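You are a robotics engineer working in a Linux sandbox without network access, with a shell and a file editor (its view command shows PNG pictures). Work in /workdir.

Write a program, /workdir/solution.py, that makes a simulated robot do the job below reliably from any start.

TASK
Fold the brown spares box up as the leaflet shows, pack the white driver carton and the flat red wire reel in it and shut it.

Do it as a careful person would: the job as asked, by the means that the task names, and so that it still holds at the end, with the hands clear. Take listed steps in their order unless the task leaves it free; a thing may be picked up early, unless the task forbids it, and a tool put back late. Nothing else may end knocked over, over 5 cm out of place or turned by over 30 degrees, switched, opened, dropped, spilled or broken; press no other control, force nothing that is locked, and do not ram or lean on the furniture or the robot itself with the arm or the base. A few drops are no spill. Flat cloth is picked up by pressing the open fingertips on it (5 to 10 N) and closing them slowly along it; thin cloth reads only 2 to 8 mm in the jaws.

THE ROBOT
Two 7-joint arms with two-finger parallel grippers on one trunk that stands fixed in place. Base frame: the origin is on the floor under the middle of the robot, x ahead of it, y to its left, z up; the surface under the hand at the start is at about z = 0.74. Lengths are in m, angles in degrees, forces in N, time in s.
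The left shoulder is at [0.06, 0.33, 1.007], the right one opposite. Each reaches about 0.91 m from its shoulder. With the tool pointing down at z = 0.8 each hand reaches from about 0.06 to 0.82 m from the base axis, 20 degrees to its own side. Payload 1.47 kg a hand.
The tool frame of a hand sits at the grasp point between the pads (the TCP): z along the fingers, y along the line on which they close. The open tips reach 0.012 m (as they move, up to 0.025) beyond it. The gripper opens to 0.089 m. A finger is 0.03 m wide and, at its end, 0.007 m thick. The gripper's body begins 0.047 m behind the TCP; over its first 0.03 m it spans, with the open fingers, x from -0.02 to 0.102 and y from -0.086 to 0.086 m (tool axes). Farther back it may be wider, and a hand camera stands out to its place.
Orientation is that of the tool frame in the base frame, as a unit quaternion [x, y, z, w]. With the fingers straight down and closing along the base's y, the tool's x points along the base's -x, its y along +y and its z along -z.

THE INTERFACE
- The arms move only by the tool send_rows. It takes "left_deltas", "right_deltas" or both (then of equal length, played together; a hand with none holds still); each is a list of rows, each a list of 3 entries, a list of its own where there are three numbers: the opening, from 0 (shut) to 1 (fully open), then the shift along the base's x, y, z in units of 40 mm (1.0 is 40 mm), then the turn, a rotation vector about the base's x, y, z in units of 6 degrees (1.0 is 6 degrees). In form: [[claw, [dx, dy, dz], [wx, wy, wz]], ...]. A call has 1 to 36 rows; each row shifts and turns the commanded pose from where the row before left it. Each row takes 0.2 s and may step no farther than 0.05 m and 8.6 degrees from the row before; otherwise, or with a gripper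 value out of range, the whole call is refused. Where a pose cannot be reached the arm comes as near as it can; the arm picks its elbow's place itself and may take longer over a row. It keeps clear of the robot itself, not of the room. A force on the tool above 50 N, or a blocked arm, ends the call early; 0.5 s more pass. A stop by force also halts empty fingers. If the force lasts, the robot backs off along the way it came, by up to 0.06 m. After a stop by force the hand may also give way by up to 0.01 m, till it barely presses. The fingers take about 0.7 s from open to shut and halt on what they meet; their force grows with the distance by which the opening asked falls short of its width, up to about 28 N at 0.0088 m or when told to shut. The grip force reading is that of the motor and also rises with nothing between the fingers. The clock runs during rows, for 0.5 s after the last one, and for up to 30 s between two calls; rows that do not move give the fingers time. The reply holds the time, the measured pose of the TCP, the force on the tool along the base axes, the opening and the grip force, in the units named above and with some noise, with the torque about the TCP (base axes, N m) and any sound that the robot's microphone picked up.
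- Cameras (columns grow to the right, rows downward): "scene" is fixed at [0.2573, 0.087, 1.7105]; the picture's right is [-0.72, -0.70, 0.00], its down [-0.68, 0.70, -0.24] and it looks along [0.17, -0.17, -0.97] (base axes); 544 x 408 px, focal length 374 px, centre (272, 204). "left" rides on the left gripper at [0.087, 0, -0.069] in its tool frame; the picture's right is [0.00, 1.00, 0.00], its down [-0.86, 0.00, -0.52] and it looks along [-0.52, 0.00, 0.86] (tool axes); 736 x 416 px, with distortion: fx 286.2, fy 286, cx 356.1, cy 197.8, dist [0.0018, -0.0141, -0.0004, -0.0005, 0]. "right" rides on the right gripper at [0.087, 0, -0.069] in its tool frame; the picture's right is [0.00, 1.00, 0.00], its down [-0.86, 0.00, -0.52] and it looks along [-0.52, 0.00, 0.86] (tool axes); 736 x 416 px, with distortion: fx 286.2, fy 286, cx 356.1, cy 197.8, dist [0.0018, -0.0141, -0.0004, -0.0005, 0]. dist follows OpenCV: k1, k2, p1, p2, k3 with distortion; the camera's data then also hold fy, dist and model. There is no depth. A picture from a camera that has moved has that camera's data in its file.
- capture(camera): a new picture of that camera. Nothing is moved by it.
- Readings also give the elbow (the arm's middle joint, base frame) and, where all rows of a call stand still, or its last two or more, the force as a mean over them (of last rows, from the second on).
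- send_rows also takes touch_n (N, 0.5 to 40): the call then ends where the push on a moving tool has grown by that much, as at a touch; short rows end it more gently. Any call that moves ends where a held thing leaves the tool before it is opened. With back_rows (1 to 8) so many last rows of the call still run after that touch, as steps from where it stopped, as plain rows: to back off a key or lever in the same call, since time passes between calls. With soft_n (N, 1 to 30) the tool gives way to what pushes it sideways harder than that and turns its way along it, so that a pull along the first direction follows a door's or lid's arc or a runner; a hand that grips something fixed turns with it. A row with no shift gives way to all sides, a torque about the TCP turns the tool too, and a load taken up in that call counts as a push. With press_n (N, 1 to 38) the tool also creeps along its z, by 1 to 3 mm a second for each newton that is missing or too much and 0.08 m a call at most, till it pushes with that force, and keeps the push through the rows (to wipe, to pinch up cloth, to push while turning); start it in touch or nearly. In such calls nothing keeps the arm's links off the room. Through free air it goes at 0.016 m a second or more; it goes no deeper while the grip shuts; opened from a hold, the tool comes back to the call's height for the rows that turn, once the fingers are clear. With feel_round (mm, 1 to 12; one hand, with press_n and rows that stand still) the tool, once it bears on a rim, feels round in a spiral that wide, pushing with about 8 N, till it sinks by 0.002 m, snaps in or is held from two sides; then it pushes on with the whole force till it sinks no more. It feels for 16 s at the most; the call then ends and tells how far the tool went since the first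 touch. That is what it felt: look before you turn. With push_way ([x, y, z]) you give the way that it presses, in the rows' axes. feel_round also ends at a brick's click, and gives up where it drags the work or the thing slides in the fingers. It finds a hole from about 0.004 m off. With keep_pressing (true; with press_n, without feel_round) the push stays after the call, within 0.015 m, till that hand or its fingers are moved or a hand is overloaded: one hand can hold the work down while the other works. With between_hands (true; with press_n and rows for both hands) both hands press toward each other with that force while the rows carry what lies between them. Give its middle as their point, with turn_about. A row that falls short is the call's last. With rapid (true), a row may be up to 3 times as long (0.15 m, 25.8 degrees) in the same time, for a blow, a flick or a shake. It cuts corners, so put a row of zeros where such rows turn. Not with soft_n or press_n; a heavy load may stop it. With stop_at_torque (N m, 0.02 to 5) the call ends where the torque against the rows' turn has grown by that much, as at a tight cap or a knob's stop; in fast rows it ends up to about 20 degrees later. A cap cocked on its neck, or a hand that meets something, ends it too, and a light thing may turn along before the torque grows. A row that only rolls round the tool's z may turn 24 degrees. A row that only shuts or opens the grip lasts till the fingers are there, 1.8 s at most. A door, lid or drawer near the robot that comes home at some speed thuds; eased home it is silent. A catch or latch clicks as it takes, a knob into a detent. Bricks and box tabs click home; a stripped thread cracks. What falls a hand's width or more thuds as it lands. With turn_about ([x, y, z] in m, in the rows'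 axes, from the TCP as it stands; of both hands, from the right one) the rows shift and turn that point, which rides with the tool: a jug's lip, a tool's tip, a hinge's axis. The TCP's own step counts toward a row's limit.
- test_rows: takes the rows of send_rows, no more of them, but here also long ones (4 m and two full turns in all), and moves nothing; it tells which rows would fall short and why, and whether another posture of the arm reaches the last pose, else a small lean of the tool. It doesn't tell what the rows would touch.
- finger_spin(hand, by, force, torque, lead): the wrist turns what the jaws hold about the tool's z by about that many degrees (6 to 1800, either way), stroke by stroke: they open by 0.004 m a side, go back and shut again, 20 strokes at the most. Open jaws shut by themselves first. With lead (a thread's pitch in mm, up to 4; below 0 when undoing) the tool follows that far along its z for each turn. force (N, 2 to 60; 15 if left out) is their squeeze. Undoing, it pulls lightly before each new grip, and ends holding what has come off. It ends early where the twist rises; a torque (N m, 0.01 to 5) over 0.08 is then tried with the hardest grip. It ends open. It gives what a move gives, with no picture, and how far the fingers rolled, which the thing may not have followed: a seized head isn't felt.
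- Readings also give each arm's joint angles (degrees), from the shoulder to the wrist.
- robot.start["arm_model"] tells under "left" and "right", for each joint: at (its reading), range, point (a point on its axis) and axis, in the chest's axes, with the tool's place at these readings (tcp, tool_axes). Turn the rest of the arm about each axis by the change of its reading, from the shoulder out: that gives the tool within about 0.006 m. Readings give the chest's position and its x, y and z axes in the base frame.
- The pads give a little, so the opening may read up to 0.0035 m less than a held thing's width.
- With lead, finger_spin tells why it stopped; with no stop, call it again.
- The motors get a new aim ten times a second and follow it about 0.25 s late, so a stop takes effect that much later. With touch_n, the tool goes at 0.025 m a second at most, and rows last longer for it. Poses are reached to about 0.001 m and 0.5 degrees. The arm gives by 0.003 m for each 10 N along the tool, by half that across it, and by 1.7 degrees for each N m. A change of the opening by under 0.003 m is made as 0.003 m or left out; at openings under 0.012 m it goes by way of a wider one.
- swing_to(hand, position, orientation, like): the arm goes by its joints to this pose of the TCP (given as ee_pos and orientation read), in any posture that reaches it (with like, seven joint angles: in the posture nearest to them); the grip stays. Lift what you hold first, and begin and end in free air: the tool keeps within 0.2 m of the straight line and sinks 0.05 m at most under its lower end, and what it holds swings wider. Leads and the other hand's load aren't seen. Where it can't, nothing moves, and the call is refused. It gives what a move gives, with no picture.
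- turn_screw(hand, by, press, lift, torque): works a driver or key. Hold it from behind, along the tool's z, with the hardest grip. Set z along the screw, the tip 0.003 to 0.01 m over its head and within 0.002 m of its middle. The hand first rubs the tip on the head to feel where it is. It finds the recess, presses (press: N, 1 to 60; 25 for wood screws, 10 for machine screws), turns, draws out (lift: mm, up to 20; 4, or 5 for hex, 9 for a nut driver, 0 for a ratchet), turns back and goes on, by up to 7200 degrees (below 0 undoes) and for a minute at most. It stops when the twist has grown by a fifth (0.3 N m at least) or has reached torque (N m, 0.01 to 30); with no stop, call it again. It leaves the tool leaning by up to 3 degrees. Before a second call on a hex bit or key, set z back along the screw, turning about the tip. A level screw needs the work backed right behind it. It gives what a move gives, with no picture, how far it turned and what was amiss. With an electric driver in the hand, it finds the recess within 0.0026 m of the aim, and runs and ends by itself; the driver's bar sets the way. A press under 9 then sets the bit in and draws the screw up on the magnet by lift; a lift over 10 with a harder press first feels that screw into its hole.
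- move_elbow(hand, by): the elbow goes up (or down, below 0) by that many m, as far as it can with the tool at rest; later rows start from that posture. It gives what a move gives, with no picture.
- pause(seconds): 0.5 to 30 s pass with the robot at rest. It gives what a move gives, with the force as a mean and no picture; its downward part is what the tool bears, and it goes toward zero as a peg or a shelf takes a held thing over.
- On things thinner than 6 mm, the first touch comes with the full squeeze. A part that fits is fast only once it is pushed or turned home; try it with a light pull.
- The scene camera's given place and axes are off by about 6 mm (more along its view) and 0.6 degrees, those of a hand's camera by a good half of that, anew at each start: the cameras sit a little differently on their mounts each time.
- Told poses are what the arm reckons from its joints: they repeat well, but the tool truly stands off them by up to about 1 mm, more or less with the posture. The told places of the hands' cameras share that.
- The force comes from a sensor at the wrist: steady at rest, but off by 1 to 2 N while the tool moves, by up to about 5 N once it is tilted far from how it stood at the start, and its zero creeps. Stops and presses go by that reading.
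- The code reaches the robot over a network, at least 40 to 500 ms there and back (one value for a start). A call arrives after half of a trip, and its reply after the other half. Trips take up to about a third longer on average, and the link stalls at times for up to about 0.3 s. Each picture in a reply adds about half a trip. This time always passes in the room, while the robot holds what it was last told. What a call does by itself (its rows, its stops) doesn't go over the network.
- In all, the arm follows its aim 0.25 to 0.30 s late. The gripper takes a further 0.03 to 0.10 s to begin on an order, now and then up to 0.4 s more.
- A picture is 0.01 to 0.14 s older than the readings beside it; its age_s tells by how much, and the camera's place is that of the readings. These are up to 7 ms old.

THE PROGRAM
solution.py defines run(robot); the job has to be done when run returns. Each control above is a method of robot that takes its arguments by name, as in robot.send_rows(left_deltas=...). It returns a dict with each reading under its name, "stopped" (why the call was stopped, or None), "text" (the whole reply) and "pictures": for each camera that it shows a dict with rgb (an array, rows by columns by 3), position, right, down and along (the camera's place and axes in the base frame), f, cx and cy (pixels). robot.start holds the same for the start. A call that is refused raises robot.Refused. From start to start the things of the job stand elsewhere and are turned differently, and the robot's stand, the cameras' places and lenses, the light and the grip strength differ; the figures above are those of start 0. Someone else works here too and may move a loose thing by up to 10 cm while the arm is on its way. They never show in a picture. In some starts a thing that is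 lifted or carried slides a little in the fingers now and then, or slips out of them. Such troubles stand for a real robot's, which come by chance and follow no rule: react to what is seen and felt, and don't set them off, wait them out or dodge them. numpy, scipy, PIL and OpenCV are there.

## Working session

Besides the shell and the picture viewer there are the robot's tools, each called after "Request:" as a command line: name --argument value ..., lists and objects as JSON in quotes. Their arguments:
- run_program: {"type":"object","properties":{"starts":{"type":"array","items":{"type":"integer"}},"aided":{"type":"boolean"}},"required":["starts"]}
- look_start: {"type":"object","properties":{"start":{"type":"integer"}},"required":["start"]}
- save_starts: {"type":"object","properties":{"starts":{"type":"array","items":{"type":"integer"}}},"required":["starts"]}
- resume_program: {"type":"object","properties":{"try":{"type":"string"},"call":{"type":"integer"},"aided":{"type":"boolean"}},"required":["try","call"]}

Start 0 reads:
time_s: 0.0
left_ee_pos: [0.4899, 0.2122, 0.9741]
left_orientation: [-0.001, 1.0, -0.001, -0.001]
left_ft_force: [0.0, 0.0, 0.0]
left_ft_torque: [0.0, 0.0, 0.0]
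left_opening: 0.0887
left_gripper_force: 0.1
left_joint angles: [105.1, -34.2, -76.3, 118.8, -34.6, 73.7, -137.3]
left_elbow: [0.1488, 0.466, 1.2562]
right_ee_pos: [0.3946, -0.2403, 1.0612]
right_orientation: [-0.001, 1.0, 0.0, 0.0]
right_ft_force: [0.0, 0.0, 0.0]
right_ft_torque: [0.0, 0.0, 0.0]
right_opening: 0.0887
right_gripper_force: 0.0
right_joint angles: [75.4, -39.9, -43.1, 124.7, -26.0, 87.0, -139.0]
right_elbow: [0.055, -0.4918, 1.256]
chest position: [0.0, -0.0001, 1.0072]
chest axes: [[1.0, 0.0004, 0.0], [-0.0004, 1.0, 0.0], [0.0, 0.0, 1.0]]
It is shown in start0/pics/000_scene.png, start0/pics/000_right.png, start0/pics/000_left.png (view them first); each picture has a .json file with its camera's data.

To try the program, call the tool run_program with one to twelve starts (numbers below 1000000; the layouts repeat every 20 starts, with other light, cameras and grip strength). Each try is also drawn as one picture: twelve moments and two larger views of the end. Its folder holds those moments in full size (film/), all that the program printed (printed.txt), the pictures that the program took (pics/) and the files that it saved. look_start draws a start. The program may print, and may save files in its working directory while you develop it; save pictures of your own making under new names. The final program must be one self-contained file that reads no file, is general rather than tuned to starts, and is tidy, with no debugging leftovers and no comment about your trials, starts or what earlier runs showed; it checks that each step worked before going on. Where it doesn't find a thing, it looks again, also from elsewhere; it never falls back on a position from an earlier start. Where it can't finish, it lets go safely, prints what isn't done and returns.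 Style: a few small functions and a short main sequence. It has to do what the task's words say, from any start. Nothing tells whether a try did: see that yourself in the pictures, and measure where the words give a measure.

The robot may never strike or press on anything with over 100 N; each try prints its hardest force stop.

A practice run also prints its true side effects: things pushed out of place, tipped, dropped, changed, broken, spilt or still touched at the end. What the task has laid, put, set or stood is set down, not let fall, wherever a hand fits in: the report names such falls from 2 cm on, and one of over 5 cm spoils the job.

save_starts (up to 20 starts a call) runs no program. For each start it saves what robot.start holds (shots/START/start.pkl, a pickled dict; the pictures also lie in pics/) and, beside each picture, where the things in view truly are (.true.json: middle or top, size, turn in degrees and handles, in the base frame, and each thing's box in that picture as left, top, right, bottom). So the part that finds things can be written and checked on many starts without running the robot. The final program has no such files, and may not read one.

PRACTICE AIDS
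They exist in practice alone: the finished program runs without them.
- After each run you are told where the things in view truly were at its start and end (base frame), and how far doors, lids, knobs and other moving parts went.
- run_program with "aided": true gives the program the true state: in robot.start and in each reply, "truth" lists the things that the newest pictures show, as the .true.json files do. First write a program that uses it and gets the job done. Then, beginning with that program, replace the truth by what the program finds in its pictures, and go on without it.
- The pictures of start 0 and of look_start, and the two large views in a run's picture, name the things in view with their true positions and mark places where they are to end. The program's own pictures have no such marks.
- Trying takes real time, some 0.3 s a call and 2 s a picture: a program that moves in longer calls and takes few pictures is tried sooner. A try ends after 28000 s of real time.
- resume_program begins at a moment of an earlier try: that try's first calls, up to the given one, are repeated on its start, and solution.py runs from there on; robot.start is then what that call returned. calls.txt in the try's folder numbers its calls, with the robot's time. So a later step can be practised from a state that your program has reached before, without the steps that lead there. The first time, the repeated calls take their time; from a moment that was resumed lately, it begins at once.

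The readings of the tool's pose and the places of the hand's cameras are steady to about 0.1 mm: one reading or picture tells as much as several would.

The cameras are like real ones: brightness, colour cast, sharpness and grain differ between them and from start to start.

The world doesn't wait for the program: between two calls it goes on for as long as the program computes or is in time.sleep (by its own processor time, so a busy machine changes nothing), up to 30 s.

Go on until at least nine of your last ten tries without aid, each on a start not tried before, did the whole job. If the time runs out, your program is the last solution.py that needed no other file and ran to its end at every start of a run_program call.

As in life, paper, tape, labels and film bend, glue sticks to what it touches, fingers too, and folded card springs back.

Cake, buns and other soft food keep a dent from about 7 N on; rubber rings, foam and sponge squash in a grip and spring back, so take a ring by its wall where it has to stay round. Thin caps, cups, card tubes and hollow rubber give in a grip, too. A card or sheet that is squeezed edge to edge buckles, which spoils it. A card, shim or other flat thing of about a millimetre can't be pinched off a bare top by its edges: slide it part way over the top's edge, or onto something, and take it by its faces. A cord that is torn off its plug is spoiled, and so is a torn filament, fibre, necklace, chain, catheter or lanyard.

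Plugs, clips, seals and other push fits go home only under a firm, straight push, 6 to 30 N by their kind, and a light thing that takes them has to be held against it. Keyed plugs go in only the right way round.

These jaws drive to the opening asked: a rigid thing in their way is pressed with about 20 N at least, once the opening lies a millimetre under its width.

```bash
cd /workdir; ls -laR . | head -50; for f in start0/pics/*.json; do echo $f; cat $f; echo; done; nproc; free -g; python3 -V; python3 -c "import cv2, scipy, numpy; print(cv2.__version__, scipy.__version__, numpy.__version__)"; pip list 2>/dev/null
```

```text
.:
total 16
drwxr-xr-x  4 agent agent 4096 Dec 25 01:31 .
drwxr-xr-x 22 root  root  4096 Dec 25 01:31 ..
drwxr-xr-x  2 agent agent 4096 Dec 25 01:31 pics
drwxr-xr-x  3 agent agent 4096 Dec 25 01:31 start0

./pics:
total 8
drwxr-xr-x 2 agent agent 4096 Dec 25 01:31 .
drwxr-xr-x 4 agent agent 4096 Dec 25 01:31 ..

./start0:
total 12
drwxr-xr-x 3 agent agent 4096 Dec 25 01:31 .
drwxr-xr-x 4 agent agent 4096 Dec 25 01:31 ..
drwxr-xr-x 2 agent agent 4096 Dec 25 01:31 pics

./start0/pics:
total 1156
drwxr-xr-x 2 agent agent   4096 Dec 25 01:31 .
drwxr-xr-x 3 agent agent   4096 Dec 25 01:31 ..
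-rw-r--r-- 1 agent agent    275 Jan  1  1970 000_left.json
-rw-r--r-- 1 agent agent 437062 Jan  1  1970 000_left.png
-rw-r--r-- 1 agent agent    276 Jan  1  1970 000_right.json
-rw-r--r-- 1 agent agent 390826 Jan  1  1970 000_right.png
-rw-r--r-- 1 agent agent    197 Jan  1  1970 000_scene.json
-rw-r--r-- 1 agent agent 331330 Jan  1  1970 000_scene.png
start0/pics/000_left.json
{"position": [0.4046, 0.213, 1.0437], "right": [-0.0013, 1.0, -0.0024], "down": [0.857, 0.0024, 0.5153], "along": [0.5154, -0.0014, -0.8569], "f": 286.2, "cx": 356.1, "cy": 197.8, "fy": 286.0, "dist": [0.0018, -0.0141, -0.0004, -0.0005, 0], "model": "radial", "age_s": 0.073}
start0/pics/000_right.json
{"position": [0.3078, -0.2417, 1.1307], "right": [-0.002, 1.0, -0.0015], "down": [0.8558, 0.0025, 0.5174], "along": [0.5174, -0.0003, -0.8558], "f": 286.2, "cx": 356.1, "cy": 197.8, "fy": 286.0, "dist": [0.0018, -0.0141, -0.0004, -0.0005, 0], "model": "radial", "age_s": 0.08}
start0/pics/000_scene.json
{"position": [0.2573, 0.087, 1.7105], "right": [-0.7161, -0.698, 0.0], "down": [-0.6776, 0.6953, -0.2395], "along": [0.1672, -0.1715, -0.9709], "f": 374.0, "cx": 272.0, "cy": 204.0, "age_s": 0.083}
2
               total        used        free      shared  buff/cache   available
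Mem:               3           0           3           0           0           3
Swap:              0           0           0
Python 3.13.15
4.12.0 1.16.1 2.3.5
```

View /workdir/start0/pics/000_scene.png

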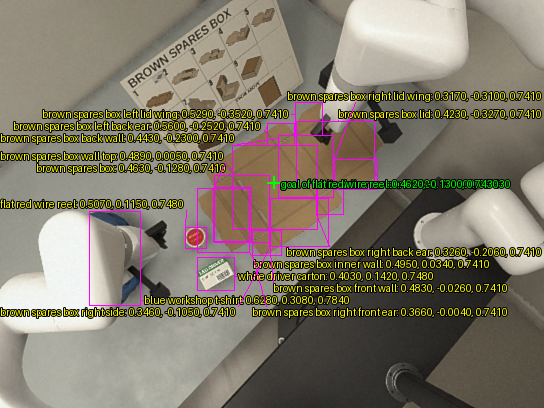

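View /workdir/start0/pics/000_left.png

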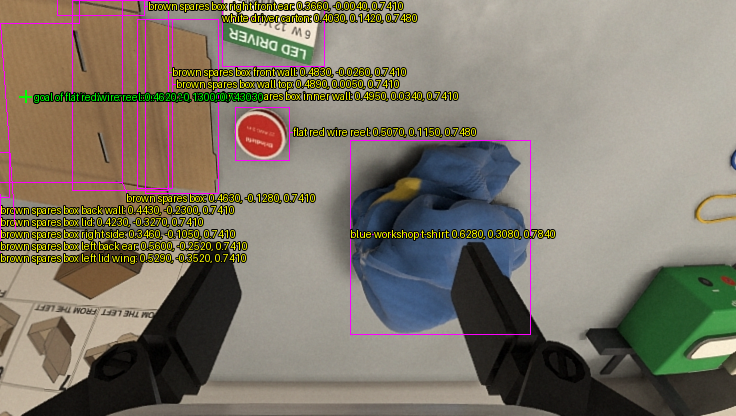

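View /workdir/start0/pics/000_right.png

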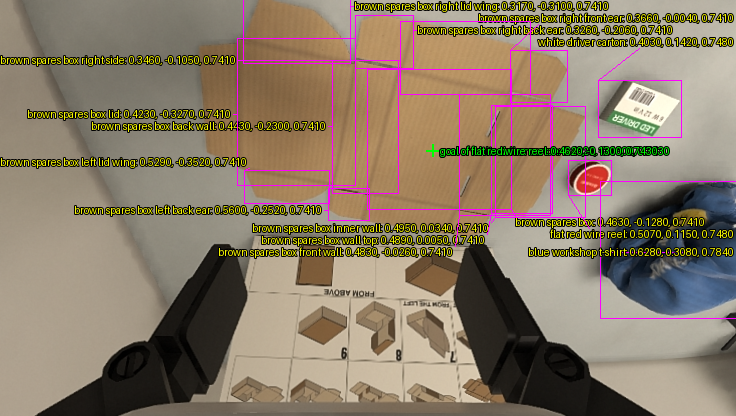

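Request:
save_starts --starts '[0,1,2,3,4,5,6,7,8,9,10,11,12,13,14,15,16,17,18,19]'

```text
shots/0: start.pkl, pics/000_scene.true.json, pics/000_right.true.json, pics/000_left.true.json
shots/1: start.pkl, pics/000_scene.true.json, pics/000_right.true.json, pics/000_left.true.json
shots/2: start.pkl, pics/000_scene.true.json, pics/000_right.true.json, pics/000_left.true.json
shots/3: start.pkl, pics/000_scene.true.json, pics/000_right.true.json, pics/000_left.true.json
shots/4: start.pkl, pics/000_scene.true.json, pics/000_right.true.json, pics/000_left.true.json
shots/5: start.pkl, pics/000_scene.true.json, pics/000_right.true.json, pics/000_left.true.json
shots/6: start.pkl, pics/000_scene.true.json, pics/000_right.true.json, pics/000_left.true.json
shots/7: start.pkl, pics/000_scene.true.json, pics/000_right.true.json, pics/000_left.true.json
shots/8: start.pkl, pics/000_scene.true.json, pics/000_right.true.json, pics/000_left.true.json
shots/9: start.pkl, pics/000_scene.true.json, pics/000_right.true.json, pics/000_left.true.json
shots/10: start.pkl, pics/000_scene.true.json, pics/000_right.true.json, pics/000_left.true.json
shots/11: start.pkl, pics/000_scene.true.json, pics/000_right.true.json, pics/000_left.true.json
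shots/12: start.pkl, pics/000_scene.true.json, pics/000_right.true.json, pics/000_left.true.json
shots/13: start.pkl, pics/000_scene.true.json, pics/000_right.true.json, pics/000_left.true.json
shots/14: start.pkl, pics/000_scene.true.json, pics/000_right.true.json, pics/000_left.true.json
shots/15: start.pkl, pics/000_scene.true.json, pics/000_right.true.json, pics/000_left.true.json
shots/16: start.pkl, pics/000_scene.true.json, pics/000_right.true.json, pics/000_left.true.json
shots/17: start.pkl, pics/000_scene.true.json, pics/000_right.true.json, pics/000_left.true.json
shots/18: start.pkl, pics/000_scene.true.json, pics/000_right.true.json, pics/000_left.true.json
shots/19: start.pkl, pics/000_scene.true.json, pics/000_right.true.json, pics/000_left.true.json
```

```bash
cd /workdir; ls -R shots/0; cat shots/0/pics/000_scene.true.json; echo; python3 -c "
import pickle
s=pickle.load(open('shots/0/start.pkl','rb'))
for k,v in s.items():
    if k!='pictures': print(k, ':', v)
for k,v in s['pictures'].items():
    print(k,{a:(b if a!='rgb' else b.shape) for a,b in v.items()})
"
```

```text
shots/0:
pics
start.pkl

shots/0/pics:
000_left.json
000_left.png
000_left.true.json
000_right.json
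000_right.png
000_right.true.json
000_scene.json
000_scene.png
000_scene.true.json
{"time_s": 0.0, "things": [{"name": "brown spares box", "centre": [0.463, -0.128, 0.741], "size": [0.183, 0.153, 0.003], "yaw": 169.0, "tilt": 0, "foot_top_z": [0.74, 0.743], "box": [232, 145, 317, 229]}, {"name": "white driver carton", "centre": [0.403, 0.142, 0.748], "size": [0.08, 0.052, 0.016], "yaw": -105.0, "tilt": 0, "foot_top_z": [0.74, 0.756], "box": [197, 257, 234, 290]}, {"name": "brown spares box inside", "top": [0.462, -0.13, 0.743], "size": [0.156, 0.116], "yaw": 169.0}, {"name": "flat red wire reel", "centre": [0.507, 0.115, 0.748], "size": [0.052, 0.052, 0.016], "yaw": -106.0, "tilt": 0, "foot_top_z": [0.74, 0.756], "box": [185, 227, 206, 248]}, {"name": "blue workshop t-shirt", "centre": [0.628, 0.308, 0.784], "corners": [[0.543, 0.409, 0.742], [0.565, 0.232, 0.801], [0.718, 0.237, 0.743], [0.692, 0.455, 0.747]], "top_z": 0.884, "own_corners": [[0.722, 0.316, 0.744], [0.618, 0.289, 0.742], [0.708, 0.437, 0.752], [0.697, 0.248, 0.741]], "lies_open": 0.12, "neck": [0.517, 0.34, 0.744], "box": [89, 211, 140, 305]}, {"name": "brown spares box inner wall", "centre": [0.495, 0.034, 0.741], "handles": [[0.498, 0.053, 0.741]], "moves": "turns", "axis": [0.98, -0.19, 0.0], "pivot": [0.489, 0.008, 0.741], "now": -0.0, "shut_open": [90.0, 0.0], "box": [197, 188, 249, 252]}, {"name": "brown spares box wall top", "centre": [0.489, 0.005, 0.741], "moves": "turns", "axis": [0.98, -0.19, 0.0], "pivot": [0.488, 0.001, 0.741], "now": -0.0, "shut_open": [90.0, 0.0], "box": [213, 187, 251, 241]}, {"name": "brown spares box back wall", "centre": [0.443, -0.23, 0.741], "moves": "turns", "axis": [-0.98, 0.19, 0.0], "pivot": [0.448, -0.203, 0.741], "now": -0.0, "shut_open": [90.0, 0.0], "box": [278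, 135, 333, 197]}, {"name": "brown spares box right back ear", "centre": [0.326, -0.206, 0.741], "handles": [[0.326, -0.229, 0.741]], "moves": "turns", "axis": [-0.98, 0.19, 0.0], "pivot": [0.331, -0.177, 0.741], "now": 0.0, "shut_open": [90.0, 0.0], "box": [316, 188, 343, 214]}, {"name": "brown spares box lid", "centre": [0.423, -0.327, 0.741], "moves": "turns", "axis": [-0.98, 0.19, 0.0], "pivot": [0.437, -0.257, 0.741], "now": 0.0, "shut_open": [90.0, 0.0], "box": [296, 121, 374, 185]}, {"name": "brown spares box front wall", "centre": [0.483, -0.026, 0.741], "moves": "turns", "axis": [0.98, -0.19, 0.0], "pivot": [0.478, -0.053, 0.741], "now": -0.0, "shut_open": [90.0, 0.0], "box": [214, 175, 269, 242]}, {"name": "brown spares box right lid wing", "centre": [0.317, -0.31, 0.741], "handles": [[0.297, -0.319, 0.741]], "moves": "turns", "axis": [0.19, 0.98, 0.0], "pivot": [0.338, -0.311, 0.741], "now": 0.0, "shut_open": [90.0, 0.0], "box": [334, 159, 377, 189]}, {"name": "brown spares box right front ear", "centre": [0.366, -0.004, 0.741], "handles": [[0.374, 0.017, 0.741]], "moves": "turns", "axis": [0.98, -0.19, 0.0], "pivot": [0.359, -0.033, 0.741], "now": -0.0, "shut_open": [90.0, 0.0], "box": [252, 230, 281, 255]}, {"name": "brown spares box right side", "centre": [0.346, -0.105, 0.741], "moves": "turns", "axis": [0.19, 0.98, 0.0], "pivot": [0.373, -0.11, 0.741], "now": -0.0, "shut_open": [90.0, 0.0], "box": [270, 198, 328, 246]}, {"name": "brown spares box left back ear", "centre": [0.56, -0.252, 0.741], "handles": [[0.545, -0.272, 0.741]], "moves": "turns", "axis": [-0.98, 0.19, 0.0], "pivot": [0.566, -0.223, 0.741], "now": 0.0, "shut_open": [90.0, 0.0], "box": [267, 123, 294, 145]}, {"name": "brown spares box left lid wing", "centre": [0.529, -0.352, 0.741], "handles":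 [[0.544, -0.368, 0.741]], "moves": "turns", "axis": [-0.19, -0.98, 0.0], "pivot": [0.509, -0.344, 0.741], "now": 0.0, "shut_open": [90.0, 0.0], "box": [295, 102, 322, 135]}]}
stopped : None
text : time_s: 0.0
left_ee_pos: [0.4899, 0.2122, 0.9741]
left_orientation: [-0.001, 1.0, -0.001, -0.001]
left_ft_force: [0.0, 0.0, 0.0]
left_ft_torque: [0.0, 0.0, 0.0]
left_opening: 0.0887
left_gripper_force: 0.1
left_joint angles: [105.1, -34.2, -76.3, 118.8, -34.6, 73.7, -137.3]
left_elbow: [0.1488, 0.466, 1.2562]
right_ee_pos: [0.3946, -0.2403, 1.0612]
right_orientation: [-0.001, 1.0, 0.0, 0.0]
right_ft_force: [0.0, 0.0, 0.0]
right_ft_torque: [0.0, 0.0, 0.0]
right_opening: 0.0887
right_gripper_force: 0.0
right_joint angles: [75.4, -39.9, -43.1, 124.7, -26.0, 87.0, -139.0]
right_elbow: [0.055, -0.4918, 1.256]
chest position: [0.0, -0.0001, 1.0072]
chest axes: [[1.0, 0.0004, 0.0], [-0.0004, 1.0, 0.0], [0.0, 0.0, 1.0]]
time_s : 0.0
left_ee_pos : [0.4899, 0.2122, 0.9741]
left_orientation : [-0.001, 1.0, -0.001, -0.001]
left_ft_force : [0.0, 0.0, 0.0]
left_ft_torque : [0.0, 0.0, 0.0]
left_opening : 0.0887
left_gripper_force : 0.1
left_joint angles : [105.1, -34.2, -76.3, 118.8, -34.6, 73.7, -137.3]
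left_elbow : [0.1488, 0.466, 1.2562]
right_ee_pos : [0.3946, -0.2403, 1.0612]
right_orientation : [-0.001, 1.0, 0.0, 0.0]
right_ft_force : [0.0, 0.0, 0.0]
right_ft_torque : [0.0, 0.0, 0.0]
right_opening : 0.0887
right_gripper_force : 0.0
right_joint angles : [75.4, -39.9, -43.1, 124.7, -26.0, 87.0, -139.0]
right_elbow : [0.055, -0.4918, 1.256]
chest position : [0.0, -0.0001, 1.0072]
chest axes : [[1.0, 0.0004, 0.0], [-0.0004, 1.0, 0.0], [0.0, 0.0, 1.0]]
arm_model : {'left': {'at': [105.12, -34.21, -76.3, 118.83, -34.57, 73.67, -137.34], 'range': [[-175.0, 175.0], [-116.0, 118.0], [-175.0, 175.0], [-3.0, 181.0], [-175.0, 175.0], [-95.0, 178.0], [-175.0, 175.0]], 'point': [[0.06, 0.33, 0.0], [0.06, 0.33, 0.0], [0.103, 0.489, 0.2423], [0.1495, 0.4658, 0.2493], [0.4345, 0.2637, 0.2138], [0.4345, 0.2637, 0.2138], [0.4902, 0.2122, 0.1167]], 'axis': [[0.0, 0.0, -1.0], [0.9654, -0.2609, 0.0], [-0.1467, -0.5428, -0.827], [0.4383, 0.7138, -0.5463], [-0.7061, 0.6495, 0.2822], [0.6765, 0.7365, -0.0023], [0.0023, 0.001, 1.0]], 'slides': [False, False, False, False, False, False, False], 'tcp': [0.4899, 0.212, -0.0331], 'tool_axes': [[-1.0, -0.0017, 0.0023], [-0.0017, 1.0, -0.001], [-0.0023, -0.001, -1.0]]}, 'right': {'at': [75.37, -39.86, -43.1, 124.71, -26.0, 86.97, -138.98], 'range': [[-175.0, 175.0], [-116.0, 118.0], [-175.0, 175.0], [-3.0, 181.0], [-175.0, 175.0], [-95.0, 178.0], [-175.0, 175.0]], 'point': [[0.06, -0.33, 0.0], [0.06, -0.33, 0.0], [0.0126, -0.5117, 0.2249], [0.0547, -0.4923, 0.2495], [0.3374, -0.2904, 0.3011], [0.3374, -0.2904, 0.3011], [0.3946, -0.2404, 0.2041]], 'axis': [[0.0, 0.0, 1.0], [-0.9676, 0.2525, 0.0], [-0.1618, -0.6201, 0.7677], [-0.574, 0.6919, 0.4379], [0.752, 0.6571, -0.0525], [-0.658, 0.753, 0.0002], [0.0001, 0.0004, -1.0]], 'slides': [False, False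, False, False, False, False, False], 'tcp': [0.3946, -0.2403, 0.0543], 'tool_axes': [[-1.0, -0.0022, -0.0001], [-0.0022, 1.0, 0.0004], [0.0001, 0.0004, -1.0]]}}
scene {'position': array([0.2573, 0.087 , 1.7105]), 'right': array([-0.7161, -0.698 ,  0.    ]), 'down': array([-0.6776,  0.6953, -0.2395]), 'along': array([ 0.1672, -0.1715, -0.9709]), 'f': 374.0, 'cx': 272.0, 'cy': 204.0, 'age_s': 0.083, 'rgb': (408, 544, 3)}
right {'position': array([ 0.3078, -0.2417,  1.1307]), 'right': array([-0.002 ,  1.    , -0.0015]), 'down': array([0.8558, 0.0025, 0.5174]), 'along': array([ 5.174e-01, -3.000e-04, -8.558e-01]), 'f': 286.2, 'cx': 356.1, 'cy': 197.8, 'fy': 286.0, 'dist': array([ 0.0018, -0.0141, -0.0004, -0.0005,  0.    ]), 'model': 'radial', 'age_s': 0.08, 'rgb': (416, 736, 3)}
left {'position': array([0.4046, 0.213 , 1.0437]), 'right': array([-0.0013,  1.    , -0.0024]), 'down': array([0.857 , 0.0024, 0.5153]), 'along': array([ 0.5154, -0.0014, -0.8569]), 'f': 286.2, 'cx': 356.1, 'cy': 197.8, 'fy': 286.0, 'dist': array([ 0.0018, -0.0141, -0.0004, -0.0005,  0.    ]), 'model': 'radial', 'age_s': 0.073, 'rgb': (416, 736, 3)}
```

```bash
cd /workdir; mkdir -p tmp; python3 -c "
import cv2,numpy as np
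for g in range(2):
    ims=[cv2.imread(f'shots/{i}/pics/000_scene.png') for i in range(g*10,g*10+10)]
    for i,im in enumerate(ims): cv2.putText(im,str(g*10+i),(5,25),0,0.9,(0,0,255),2)
    ims+= [np.zeros_like(ims[0])]*2
    cv2.imwrite(f'tmp/m{g}.png',np.vstack([np.hstack(ims[r*3:r*3+3]) for r in range(4)]))
"
```

```text
(no output)
```

View /workdir/tmp/m0.png

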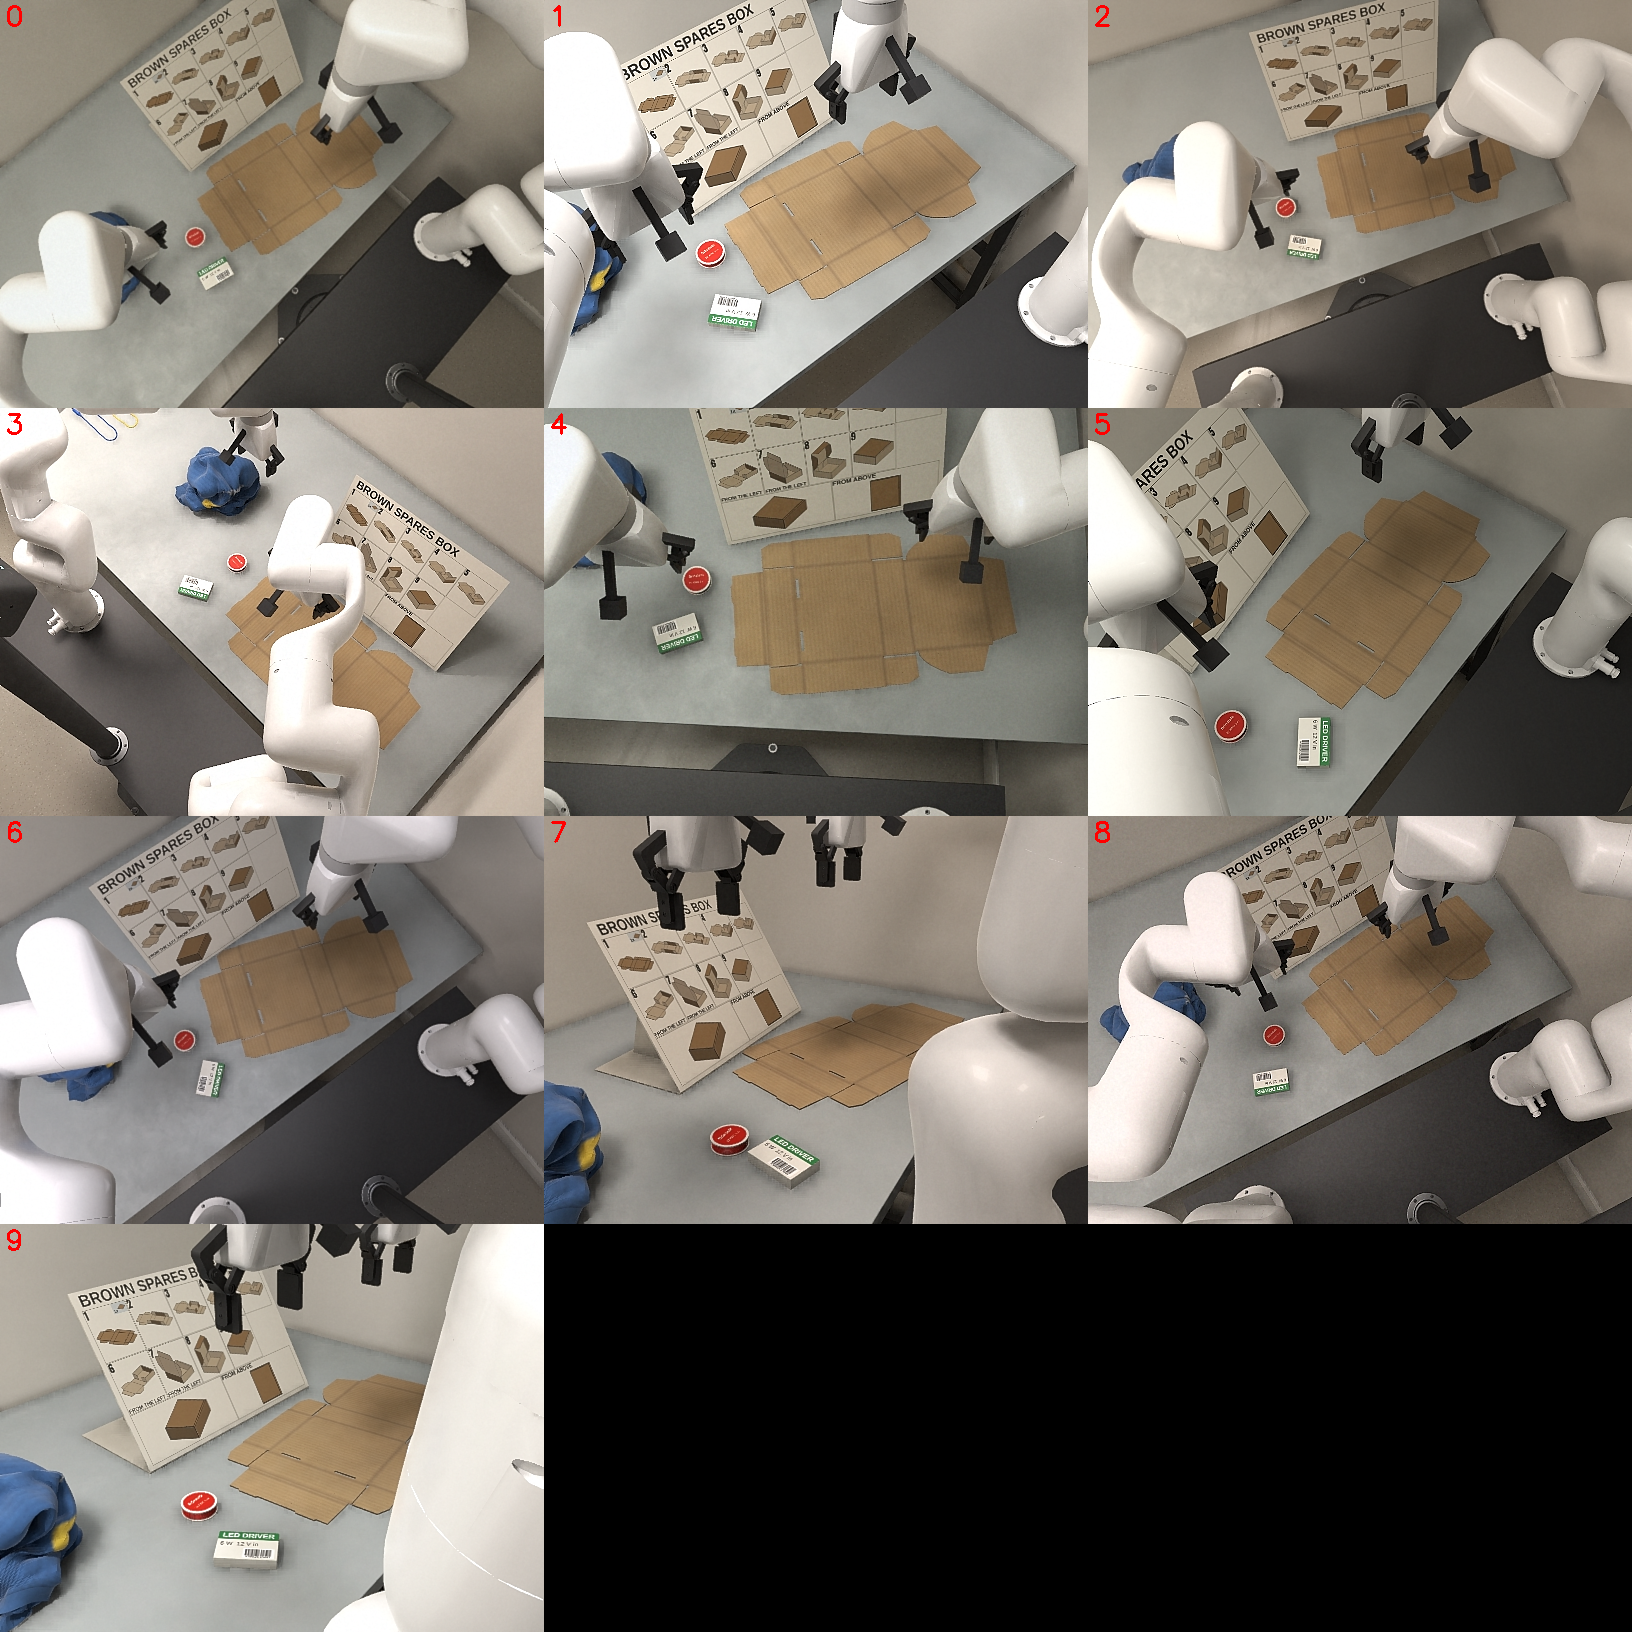

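View /workdir/tmp/m1.png

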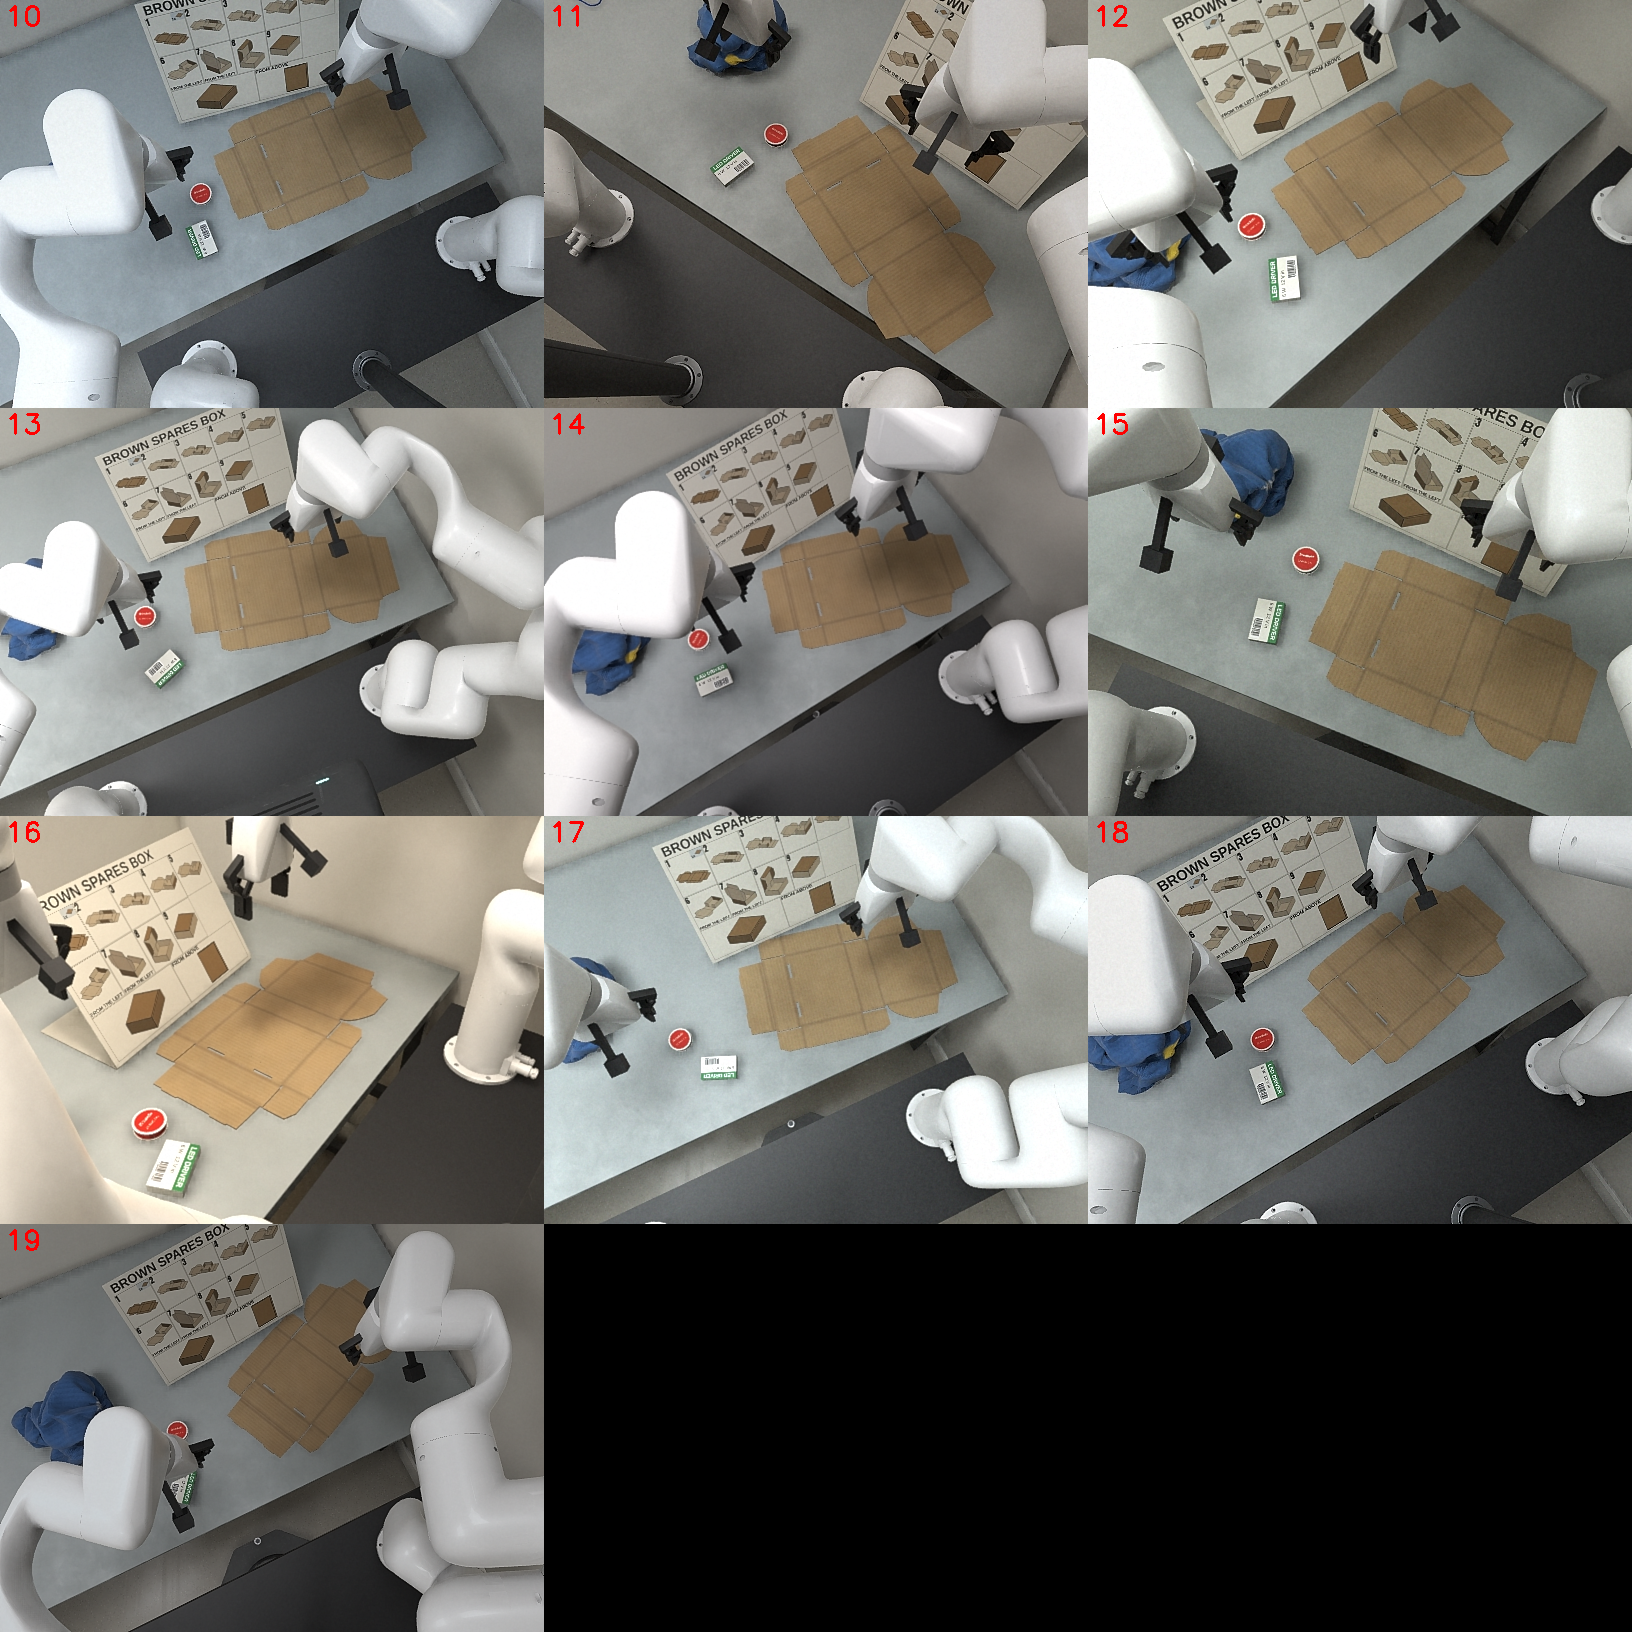

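```bash
cd /workdir; python3 -c "
import json,pickle
for i in range(20):
    d={}
    for c in ['scene','left','right']:
        for t in json.load(open(f'shots/{i}/pics/000_{c}.true.json'))['things']: d[t['name']]=t
    s=pickle.load(open(f'shots/{i}/start.pkl','rb'))
    print(i, s['left_ee_pos'], s['right_ee_pos'], s['chest position'], s['pictures']['scene']['position'])
    for n,t in d.items():
        if 'moves' in t: continue
        print('    ',n,t.get('centre',t.get('top')),t.get('size'),t.get('yaw'))
"
```

```text
0 [0.4899, 0.2122, 0.9741] [0.3946, -0.2403, 1.0612] [0.0, -0.0001, 1.0072] [0.2573 0.087  1.7105]
     brown spares box [0.463, -0.128, 0.741] [0.183, 0.153, 0.003] 169.0
     white driver carton [0.403, 0.142, 0.748] [0.08, 0.052, 0.016] -105.0
     brown spares box inside [0.462, -0.13, 0.743] [0.156, 0.116] 169.0
     flat red wire reel [0.507, 0.115, 0.748] [0.052, 0.052, 0.016] -106.0
     blue workshop t-shirt [0.628, 0.308, 0.784] None None
1 [0.4313, 0.1671, 1.0002] [0.4253, -0.1818, 1.0394] [0.0001, 0.0001, 1.007] [0.0109 0.2168 1.5586]
     brown spares box [0.452, -0.155, 0.741] [0.183, 0.153, 0.003] 175.0
     white driver carton [0.385, 0.108, 0.748] [0.08, 0.052, 0.016] 44.0
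     brown spares box inside [0.452, -0.157, 0.743] [0.156, 0.116] 175.0
     flat red wire reel [0.51, 0.082, 0.748] [0.052, 0.052, 0.016] -85.0
     blue workshop t-shirt [0.628, 0.308, 0.784] None None
2 [0.4434, 0.1328, 1.0252] [0.4076, -0.2188, 1.066] [-0.0, 0.0, 1.007] [0.2447 0.0106 1.7396]
     brown spares box [0.468, -0.173, 0.741] [0.183, 0.153, 0.003] 174.0
     white driver carton [0.354, 0.113, 0.748] [0.08, 0.052, 0.016] 61.0
     brown spares box inside [0.468, -0.175, 0.743] [0.156, 0.116] 174.0
     flat red wire reel [0.468, 0.126, 0.748] [0.052, 0.052, 0.016] -73.0
     blue workshop t-shirt [0.628, 0.358, 0.784] None None
3 [0.5941, 0.218, 0.9799] [0.363, -0.1473, 1.0821] [-0.0002, -0.0001, 1.007] [-0.0227 -0.4503  2.0442]
     brown spares box [0.41, -0.131, 0.741] [0.183, 0.153, 0.003] -179.0
     white driver carton [0.314, 0.166, 0.748] [0.08, 0.052, 0.016] 118.0
     brown spares box inside [0.41, -0.133, 0.743] [0.156, 0.116] -179.0
     flat red wire reel [0.443, 0.146, 0.748] [0.052, 0.052, 0.016] -95.0
     blue workshop t-shirt [0.578, 0.358, 0.784] None None
4 [0.4497, 0.1116, 1.0114] [0.5266, -0.3291, 0.9757] [-0.0001, 0.0001, 1.0068] [ 0.1879 -0.1438  1.7445]
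     brown spares box [0.458, -0.166, 0.741] [0.183, 0.153, 0.003] -172.0
     white driver carton [0.4, 0.123, 0.748] [0.08, 0.052, 0.016] 112.0
     brown spares box inside [0.458, -0.167, 0.743] [0.156, 0.116] -172.0
     flat red wire reel [0.503, 0.099, 0.748] [0.052, 0.052, 0.016] -79.0
     box leaflet [0.724, -0.13, 0.873] [0.42, 0.193, 0.265] -75.0
5 [0.4316, 0.1675, 1.0422] [0.4035, -0.2269, 1.0768] [-0.0, 0.0, 1.0071] [0.0675 0.273  1.6119]
     brown spares box [0.4, -0.166, 0.741] [0.183, 0.153, 0.003] -177.0
     white driver carton [0.301, 0.095, 0.748] [0.08, 0.052, 0.016] 130.0
     brown spares box inside [0.4, -0.168, 0.743] [0.156, 0.116] -177.0
     flat red wire reel [0.426, 0.161, 0.748] [0.052, 0.052, 0.016] -89.0
     blue workshop t-shirt [0.578, 0.358, 0.784] None None
6 [0.433, 0.1632, 1.0639] [0.4118, -0.2117, 1.0496] [-0.0, 0.0001, 1.0068] [0.1775 0.0796 1.7049]
     brown spares box [0.413, -0.108, 0.741] [0.183, 0.153, 0.003] 160.0
     white driver carton [0.335, 0.16, 0.748] [0.08, 0.052, 0.016] 133.0
     brown spares box inside [0.412, -0.11, 0.743] [0.156, 0.116] 160.0
     flat red wire reel [0.447, 0.158, 0.748] [0.052, 0.052, 0.016] -82.0
7 [0.4355, 0.1566, 1.0551] [0.4266, -0.1796, 1.063] [-0.0001, -0.0001, 1.0069] [0.0392 0.6041 1.1583]
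     brown spares box [0.408, -0.169, 0.741] [0.183, 0.153, 0.003] 164.0
     white driver carton [0.329, 0.162, 0.748] [0.08, 0.052, 0.016] 166.0
     brown spares box inside [0.408, -0.171, 0.743] [0.156, 0.116] 164.0
     flat red wire reel [0.417, 0.16, 0.748] [0.052, 0.052, 0.016] -88.0
     box leaflet [0.675, -0.111, 0.873] [0.42, 0.193, 0.265] -87.0
     blue workshop t-shirt [0.578, 0.358, 0.784] None None
8 [0.4521, 0.1007, 0.9896] [0.4159, -0.2033, 1.023] [-0.0, 0.0001, 1.0071] [0.0735 0.068  1.7633]
     brown spares box [0.418, -0.163, 0.741] [0.183, 0.153, 0.003] -168.0
     white driver carton [0.311, 0.187, 0.748] [0.08, 0.052, 0.016] 74.0
     brown spares box inside [0.418, -0.165, 0.743] [0.156, 0.116] -168.0
     flat red wire reel [0.412, 0.136, 0.748] [0.052, 0.052, 0.016] -71.0
     box leaflet [0.679, -0.114, 0.873] [0.42, 0.193, 0.265] -80.0
9 [0.3841, 0.0768, 1.0655] [0.4386, -0.2914, 1.0259] [0.0001, -0.0, 1.0069] [0.0045 0.5102 1.2381]
     brown spares box [0.452, -0.196, 0.741] [0.183, 0.153, 0.003] -174.0
     white driver carton [0.394, 0.1, 0.748] [0.08, 0.052, 0.016] -145.0
     brown spares box inside [0.452, -0.198, 0.743] [0.156, 0.116] -174.0
     flat red wire reel [0.51, 0.074, 0.748] [0.052, 0.052, 0.016] -86.0
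10 [0.4001, 0.2326, 1.0733] [0.4289, -0.1736, 1.0585] [-0.0, 0.0001, 1.0069] [0.1735 0.1297 1.7529]
     brown spares box [0.415, -0.068, 0.741] [0.183, 0.153, 0.003] 177.0
     white driver carton [0.332, 0.226, 0.748] [0.08, 0.052, 0.016] -3.0
     brown spares box inside [0.415, -0.07, 0.743] [0.156, 0.116] 177.0
     flat red wire reel [0.435, 0.183, 0.748] [0.052, 0.052, 0.016] -95.0
     box leaflet [0.682, -0.064, 0.873] [0.42, 0.193, 0.265] -100.0
11 [0.4255, 0.1821, 1.0183] [0.4243, -0.1868, 1.056] [0.0001, -0.0, 1.0072] [ 0.0195 -0.219   1.7238]
     brown spares box [0.402, -0.114, 0.741] [0.183, 0.153, 0.003] 155.0
     white driver carton [0.301, 0.177, 0.748] [0.08, 0.052, 0.016] -15.0
     brown spares box inside [0.401, -0.116, 0.743] [0.156, 0.116] 155.0
     flat red wire reel [0.415, 0.142, 0.748] [0.052, 0.052, 0.016] -90.0
     blue workshop t-shirt [0.578, 0.358, 0.784] None None
     box leaflet [0.669, -0.181, 0.873] [0.42, 0.193, 0.265] -96.0
12 [0.4231, 0.3263, 1.02] [0.4827, -0.0916, 1.0453] [0.0001, -0.0001, 1.0069] [0.0761 0.3454 1.6069]
     brown spares box [0.456, -0.031, 0.741] [0.183, 0.153, 0.003] 173.0
     white driver carton [0.394, 0.244, 0.748] [0.08, 0.052, 0.016] -33.0
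     brown spares box inside [0.455, -0.033, 0.743] [0.156, 0.116] 173.0
     flat red wire reel [0.518, 0.226, 0.748] [0.052, 0.052, 0.016] -86.0
     blue workshop t-shirt [0.628, 0.407, 0.784] None None
     box leaflet [0.74, -0.061, 0.873] [0.42, 0.193, 0.265] -94.0
13 [0.3737, 0.1175, 1.0813] [0.3808, -0.2629, 1.0818] [0.0001, -0.0, 1.0072] [-8.0000e-04 -8.8000e-03  2.0502e+00]
     brown spares box [0.41, -0.175, 0.741] [0.183, 0.153, 0.003] 167.0
     white driver carton [0.315, 0.125, 0.748] [0.08, 0.052, 0.016] 111.0
     brown spares box inside [0.41, -0.177, 0.743] [0.156, 0.116] 167.0
     flat red wire reel [0.452, 0.123, 0.748] [0.052, 0.052, 0.016] -112.0
14 [0.3826, 0.0821, 1.079] [0.3927, -0.245, 1.0714] [0.0, -0.0001, 1.0071] [0.1003 0.042  1.7191]
     brown spares box [0.413, -0.205, 0.741] [0.183, 0.153, 0.003] 162.0
     white driver carton [0.363, 0.183, 0.748] [0.08, 0.052, 0.016] -96.0
     brown spares box inside [0.412, -0.207, 0.743] [0.156, 0.116] 162.0
     flat red wire reel [0.469, 0.17, 0.748] [0.052, 0.052, 0.016] -57.0
15 [0.3691, 0.2791, 1.0826] [0.4955, -0.1052, 1.0414] [-0.0, -0.0001, 1.0071] [ 0.1479 -0.0234  1.748 ]
     brown spares box [0.404, -0.036, 0.741] [0.183, 0.153, 0.003] 178.0
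     white driver carton [0.33, 0.243, 0.748] [0.08, 0.052, 0.016] -169.0
     brown spares box inside [0.404, -0.038, 0.743] [0.156, 0.116] 178.0
     flat red wire reel [0.469, 0.222, 0.748] [0.052, 0.052, 0.016] -81.0
     box leaflet [0.68, -0.031, 0.873] [0.42, 0.193, 0.265] -95.0
16 [0.4902, 0.213, 1.0001] [0.426, -0.1813, 1.0015] [0.0001, -0.0001, 1.0069] [-0.0494  0.4677  1.4041]
     brown spares box [0.401, -0.145, 0.741] [0.183, 0.153, 0.003] -179.0
     white driver carton [0.335, 0.154, 0.748] [0.08, 0.052, 0.016] 113.0
     brown spares box inside [0.401, -0.147, 0.743] [0.156, 0.116] -179.0
     flat red wire reel [0.421, 0.117, 0.748] [0.052, 0.052, 0.016] -83.0
     blue workshop t-shirt [0.578, 0.358, 0.784] None None
     box leaflet [0.666, -0.143, 0.873] [0.42, 0.193, 0.265] -86.0
17 [0.4383, 0.1492, 1.0208] [0.4527, -0.353, 0.9778] [-0.0, -0.0001, 1.0072] [ 0.134  -0.0764  1.7353]
     brown spares box [0.452, -0.237, 0.741] [0.183, 0.153, 0.003] 169.0
     white driver carton [0.363, 0.065, 0.748] [0.08, 0.052, 0.016] 68.0
     brown spares box inside [0.451, -0.238, 0.743] [0.156, 0.116] 169.0
     flat red wire reel [0.462, 0.123, 0.748] [0.052, 0.052, 0.016] -73.0
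     box leaflet [0.712, -0.221, 0.873] [0.42, 0.193, 0.265] -88.0
18 [0.406, 0.2216, 1.0821] [0.494, -0.1675, 0.9802] [-0.0001, -0.0, 1.0071] [0.0923 0.1527 1.7324]
     brown spares box [0.41, -0.123, 0.741] [0.183, 0.153, 0.003] -169.0
     white driver carton [0.347, 0.224, 0.748] [0.08, 0.052, 0.016] 172.0
     brown spares box inside [0.41, -0.124, 0.743] [0.156, 0.116] -169.0
     flat red wire reel [0.437, 0.189, 0.748] [0.052, 0.052, 0.016] -99.0
     box leaflet [0.681, 0.011, 0.873] [0.42, 0.193, 0.265] -85.0
19 [0.3889, 0.0469, 1.0679] [0.4464, -0.3825, 1.0533] [-0.0001, -0.0, 1.0069] [ 0.2312 -0.0573  1.8089]
     brown spares box [0.534, -0.297, 0.741] [0.183, 0.153, 0.003] -155.0
     white driver carton [0.414, 0.083, 0.748] [0.08, 0.052, 0.016] 142.0
     brown spares box inside [0.535, -0.299, 0.743] [0.156, 0.116] -155.0
     flat red wire reel [0.543, 0.041, 0.748] [0.052, 0.052, 0.016] -101.0
```

```bash
cd /workdir; cat > solution.py <<'EOF'
import numpy as np, cv2, json
from scipy.spatial.transform import Rotation as Rot

def pose(st, h):
    return np.array(st[h+'_ee_pos']), Rot.from_quat(st[h+'_orientation'])

def move(robot, st, h, p, R, claw=1.0):
    p0, R0 = pose(st, h)
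    d = np.array(p)-p0; w = (R*R0.inv()).as_rotvec(degrees=True)
    n = int(max(np.linalg.norm(d)/0.04, np.linalg.norm(w)/8, 1))+1
    rows = [[claw, list(d/n/0.04), list(w/n/6)]]*n + [[claw,[0,0,0],[0,0,0]]]*2
    st = robot.send_rows(**{h+'_deltas': rows})
    print(st['text'], list(st['pictures'].keys()))
    return st

DOWN = Rot.from_quat([0,1,0,0])
def run(robot):
    st = robot.start
    print(dir(robot))
    print(json.dumps(st.get('truth')))
    st = move(robot, st, 'left', [0.4,0.3,1.05], DOWN)
    # camera looks 31 deg forward; tilt by another 25
    R = Rot.from_euler('y', -25, degrees=True)*DOWN
    for y in (-0.02,-0.13,-0.24):
        for z in (0.98, 0.88):
            st = move(robot, st, 'right', [0.60+(z-0.88)*0.5,y,z], R)
            r = robot.capture(camera='right')
    st = move(robot, st, 'right', [0.5,-0.13,1.0], DOWN)
    R = Rot.from_euler('y', 25, degrees=True)*DOWN
    for y in (-0.3,-0.15,0.0):
        st = move(robot, st, 'right', [0.47,y,0.9], R)
        r = robot.capture(camera='right')
    print(r.keys(), r['text'])
EOF
```

```text
(no output)
```

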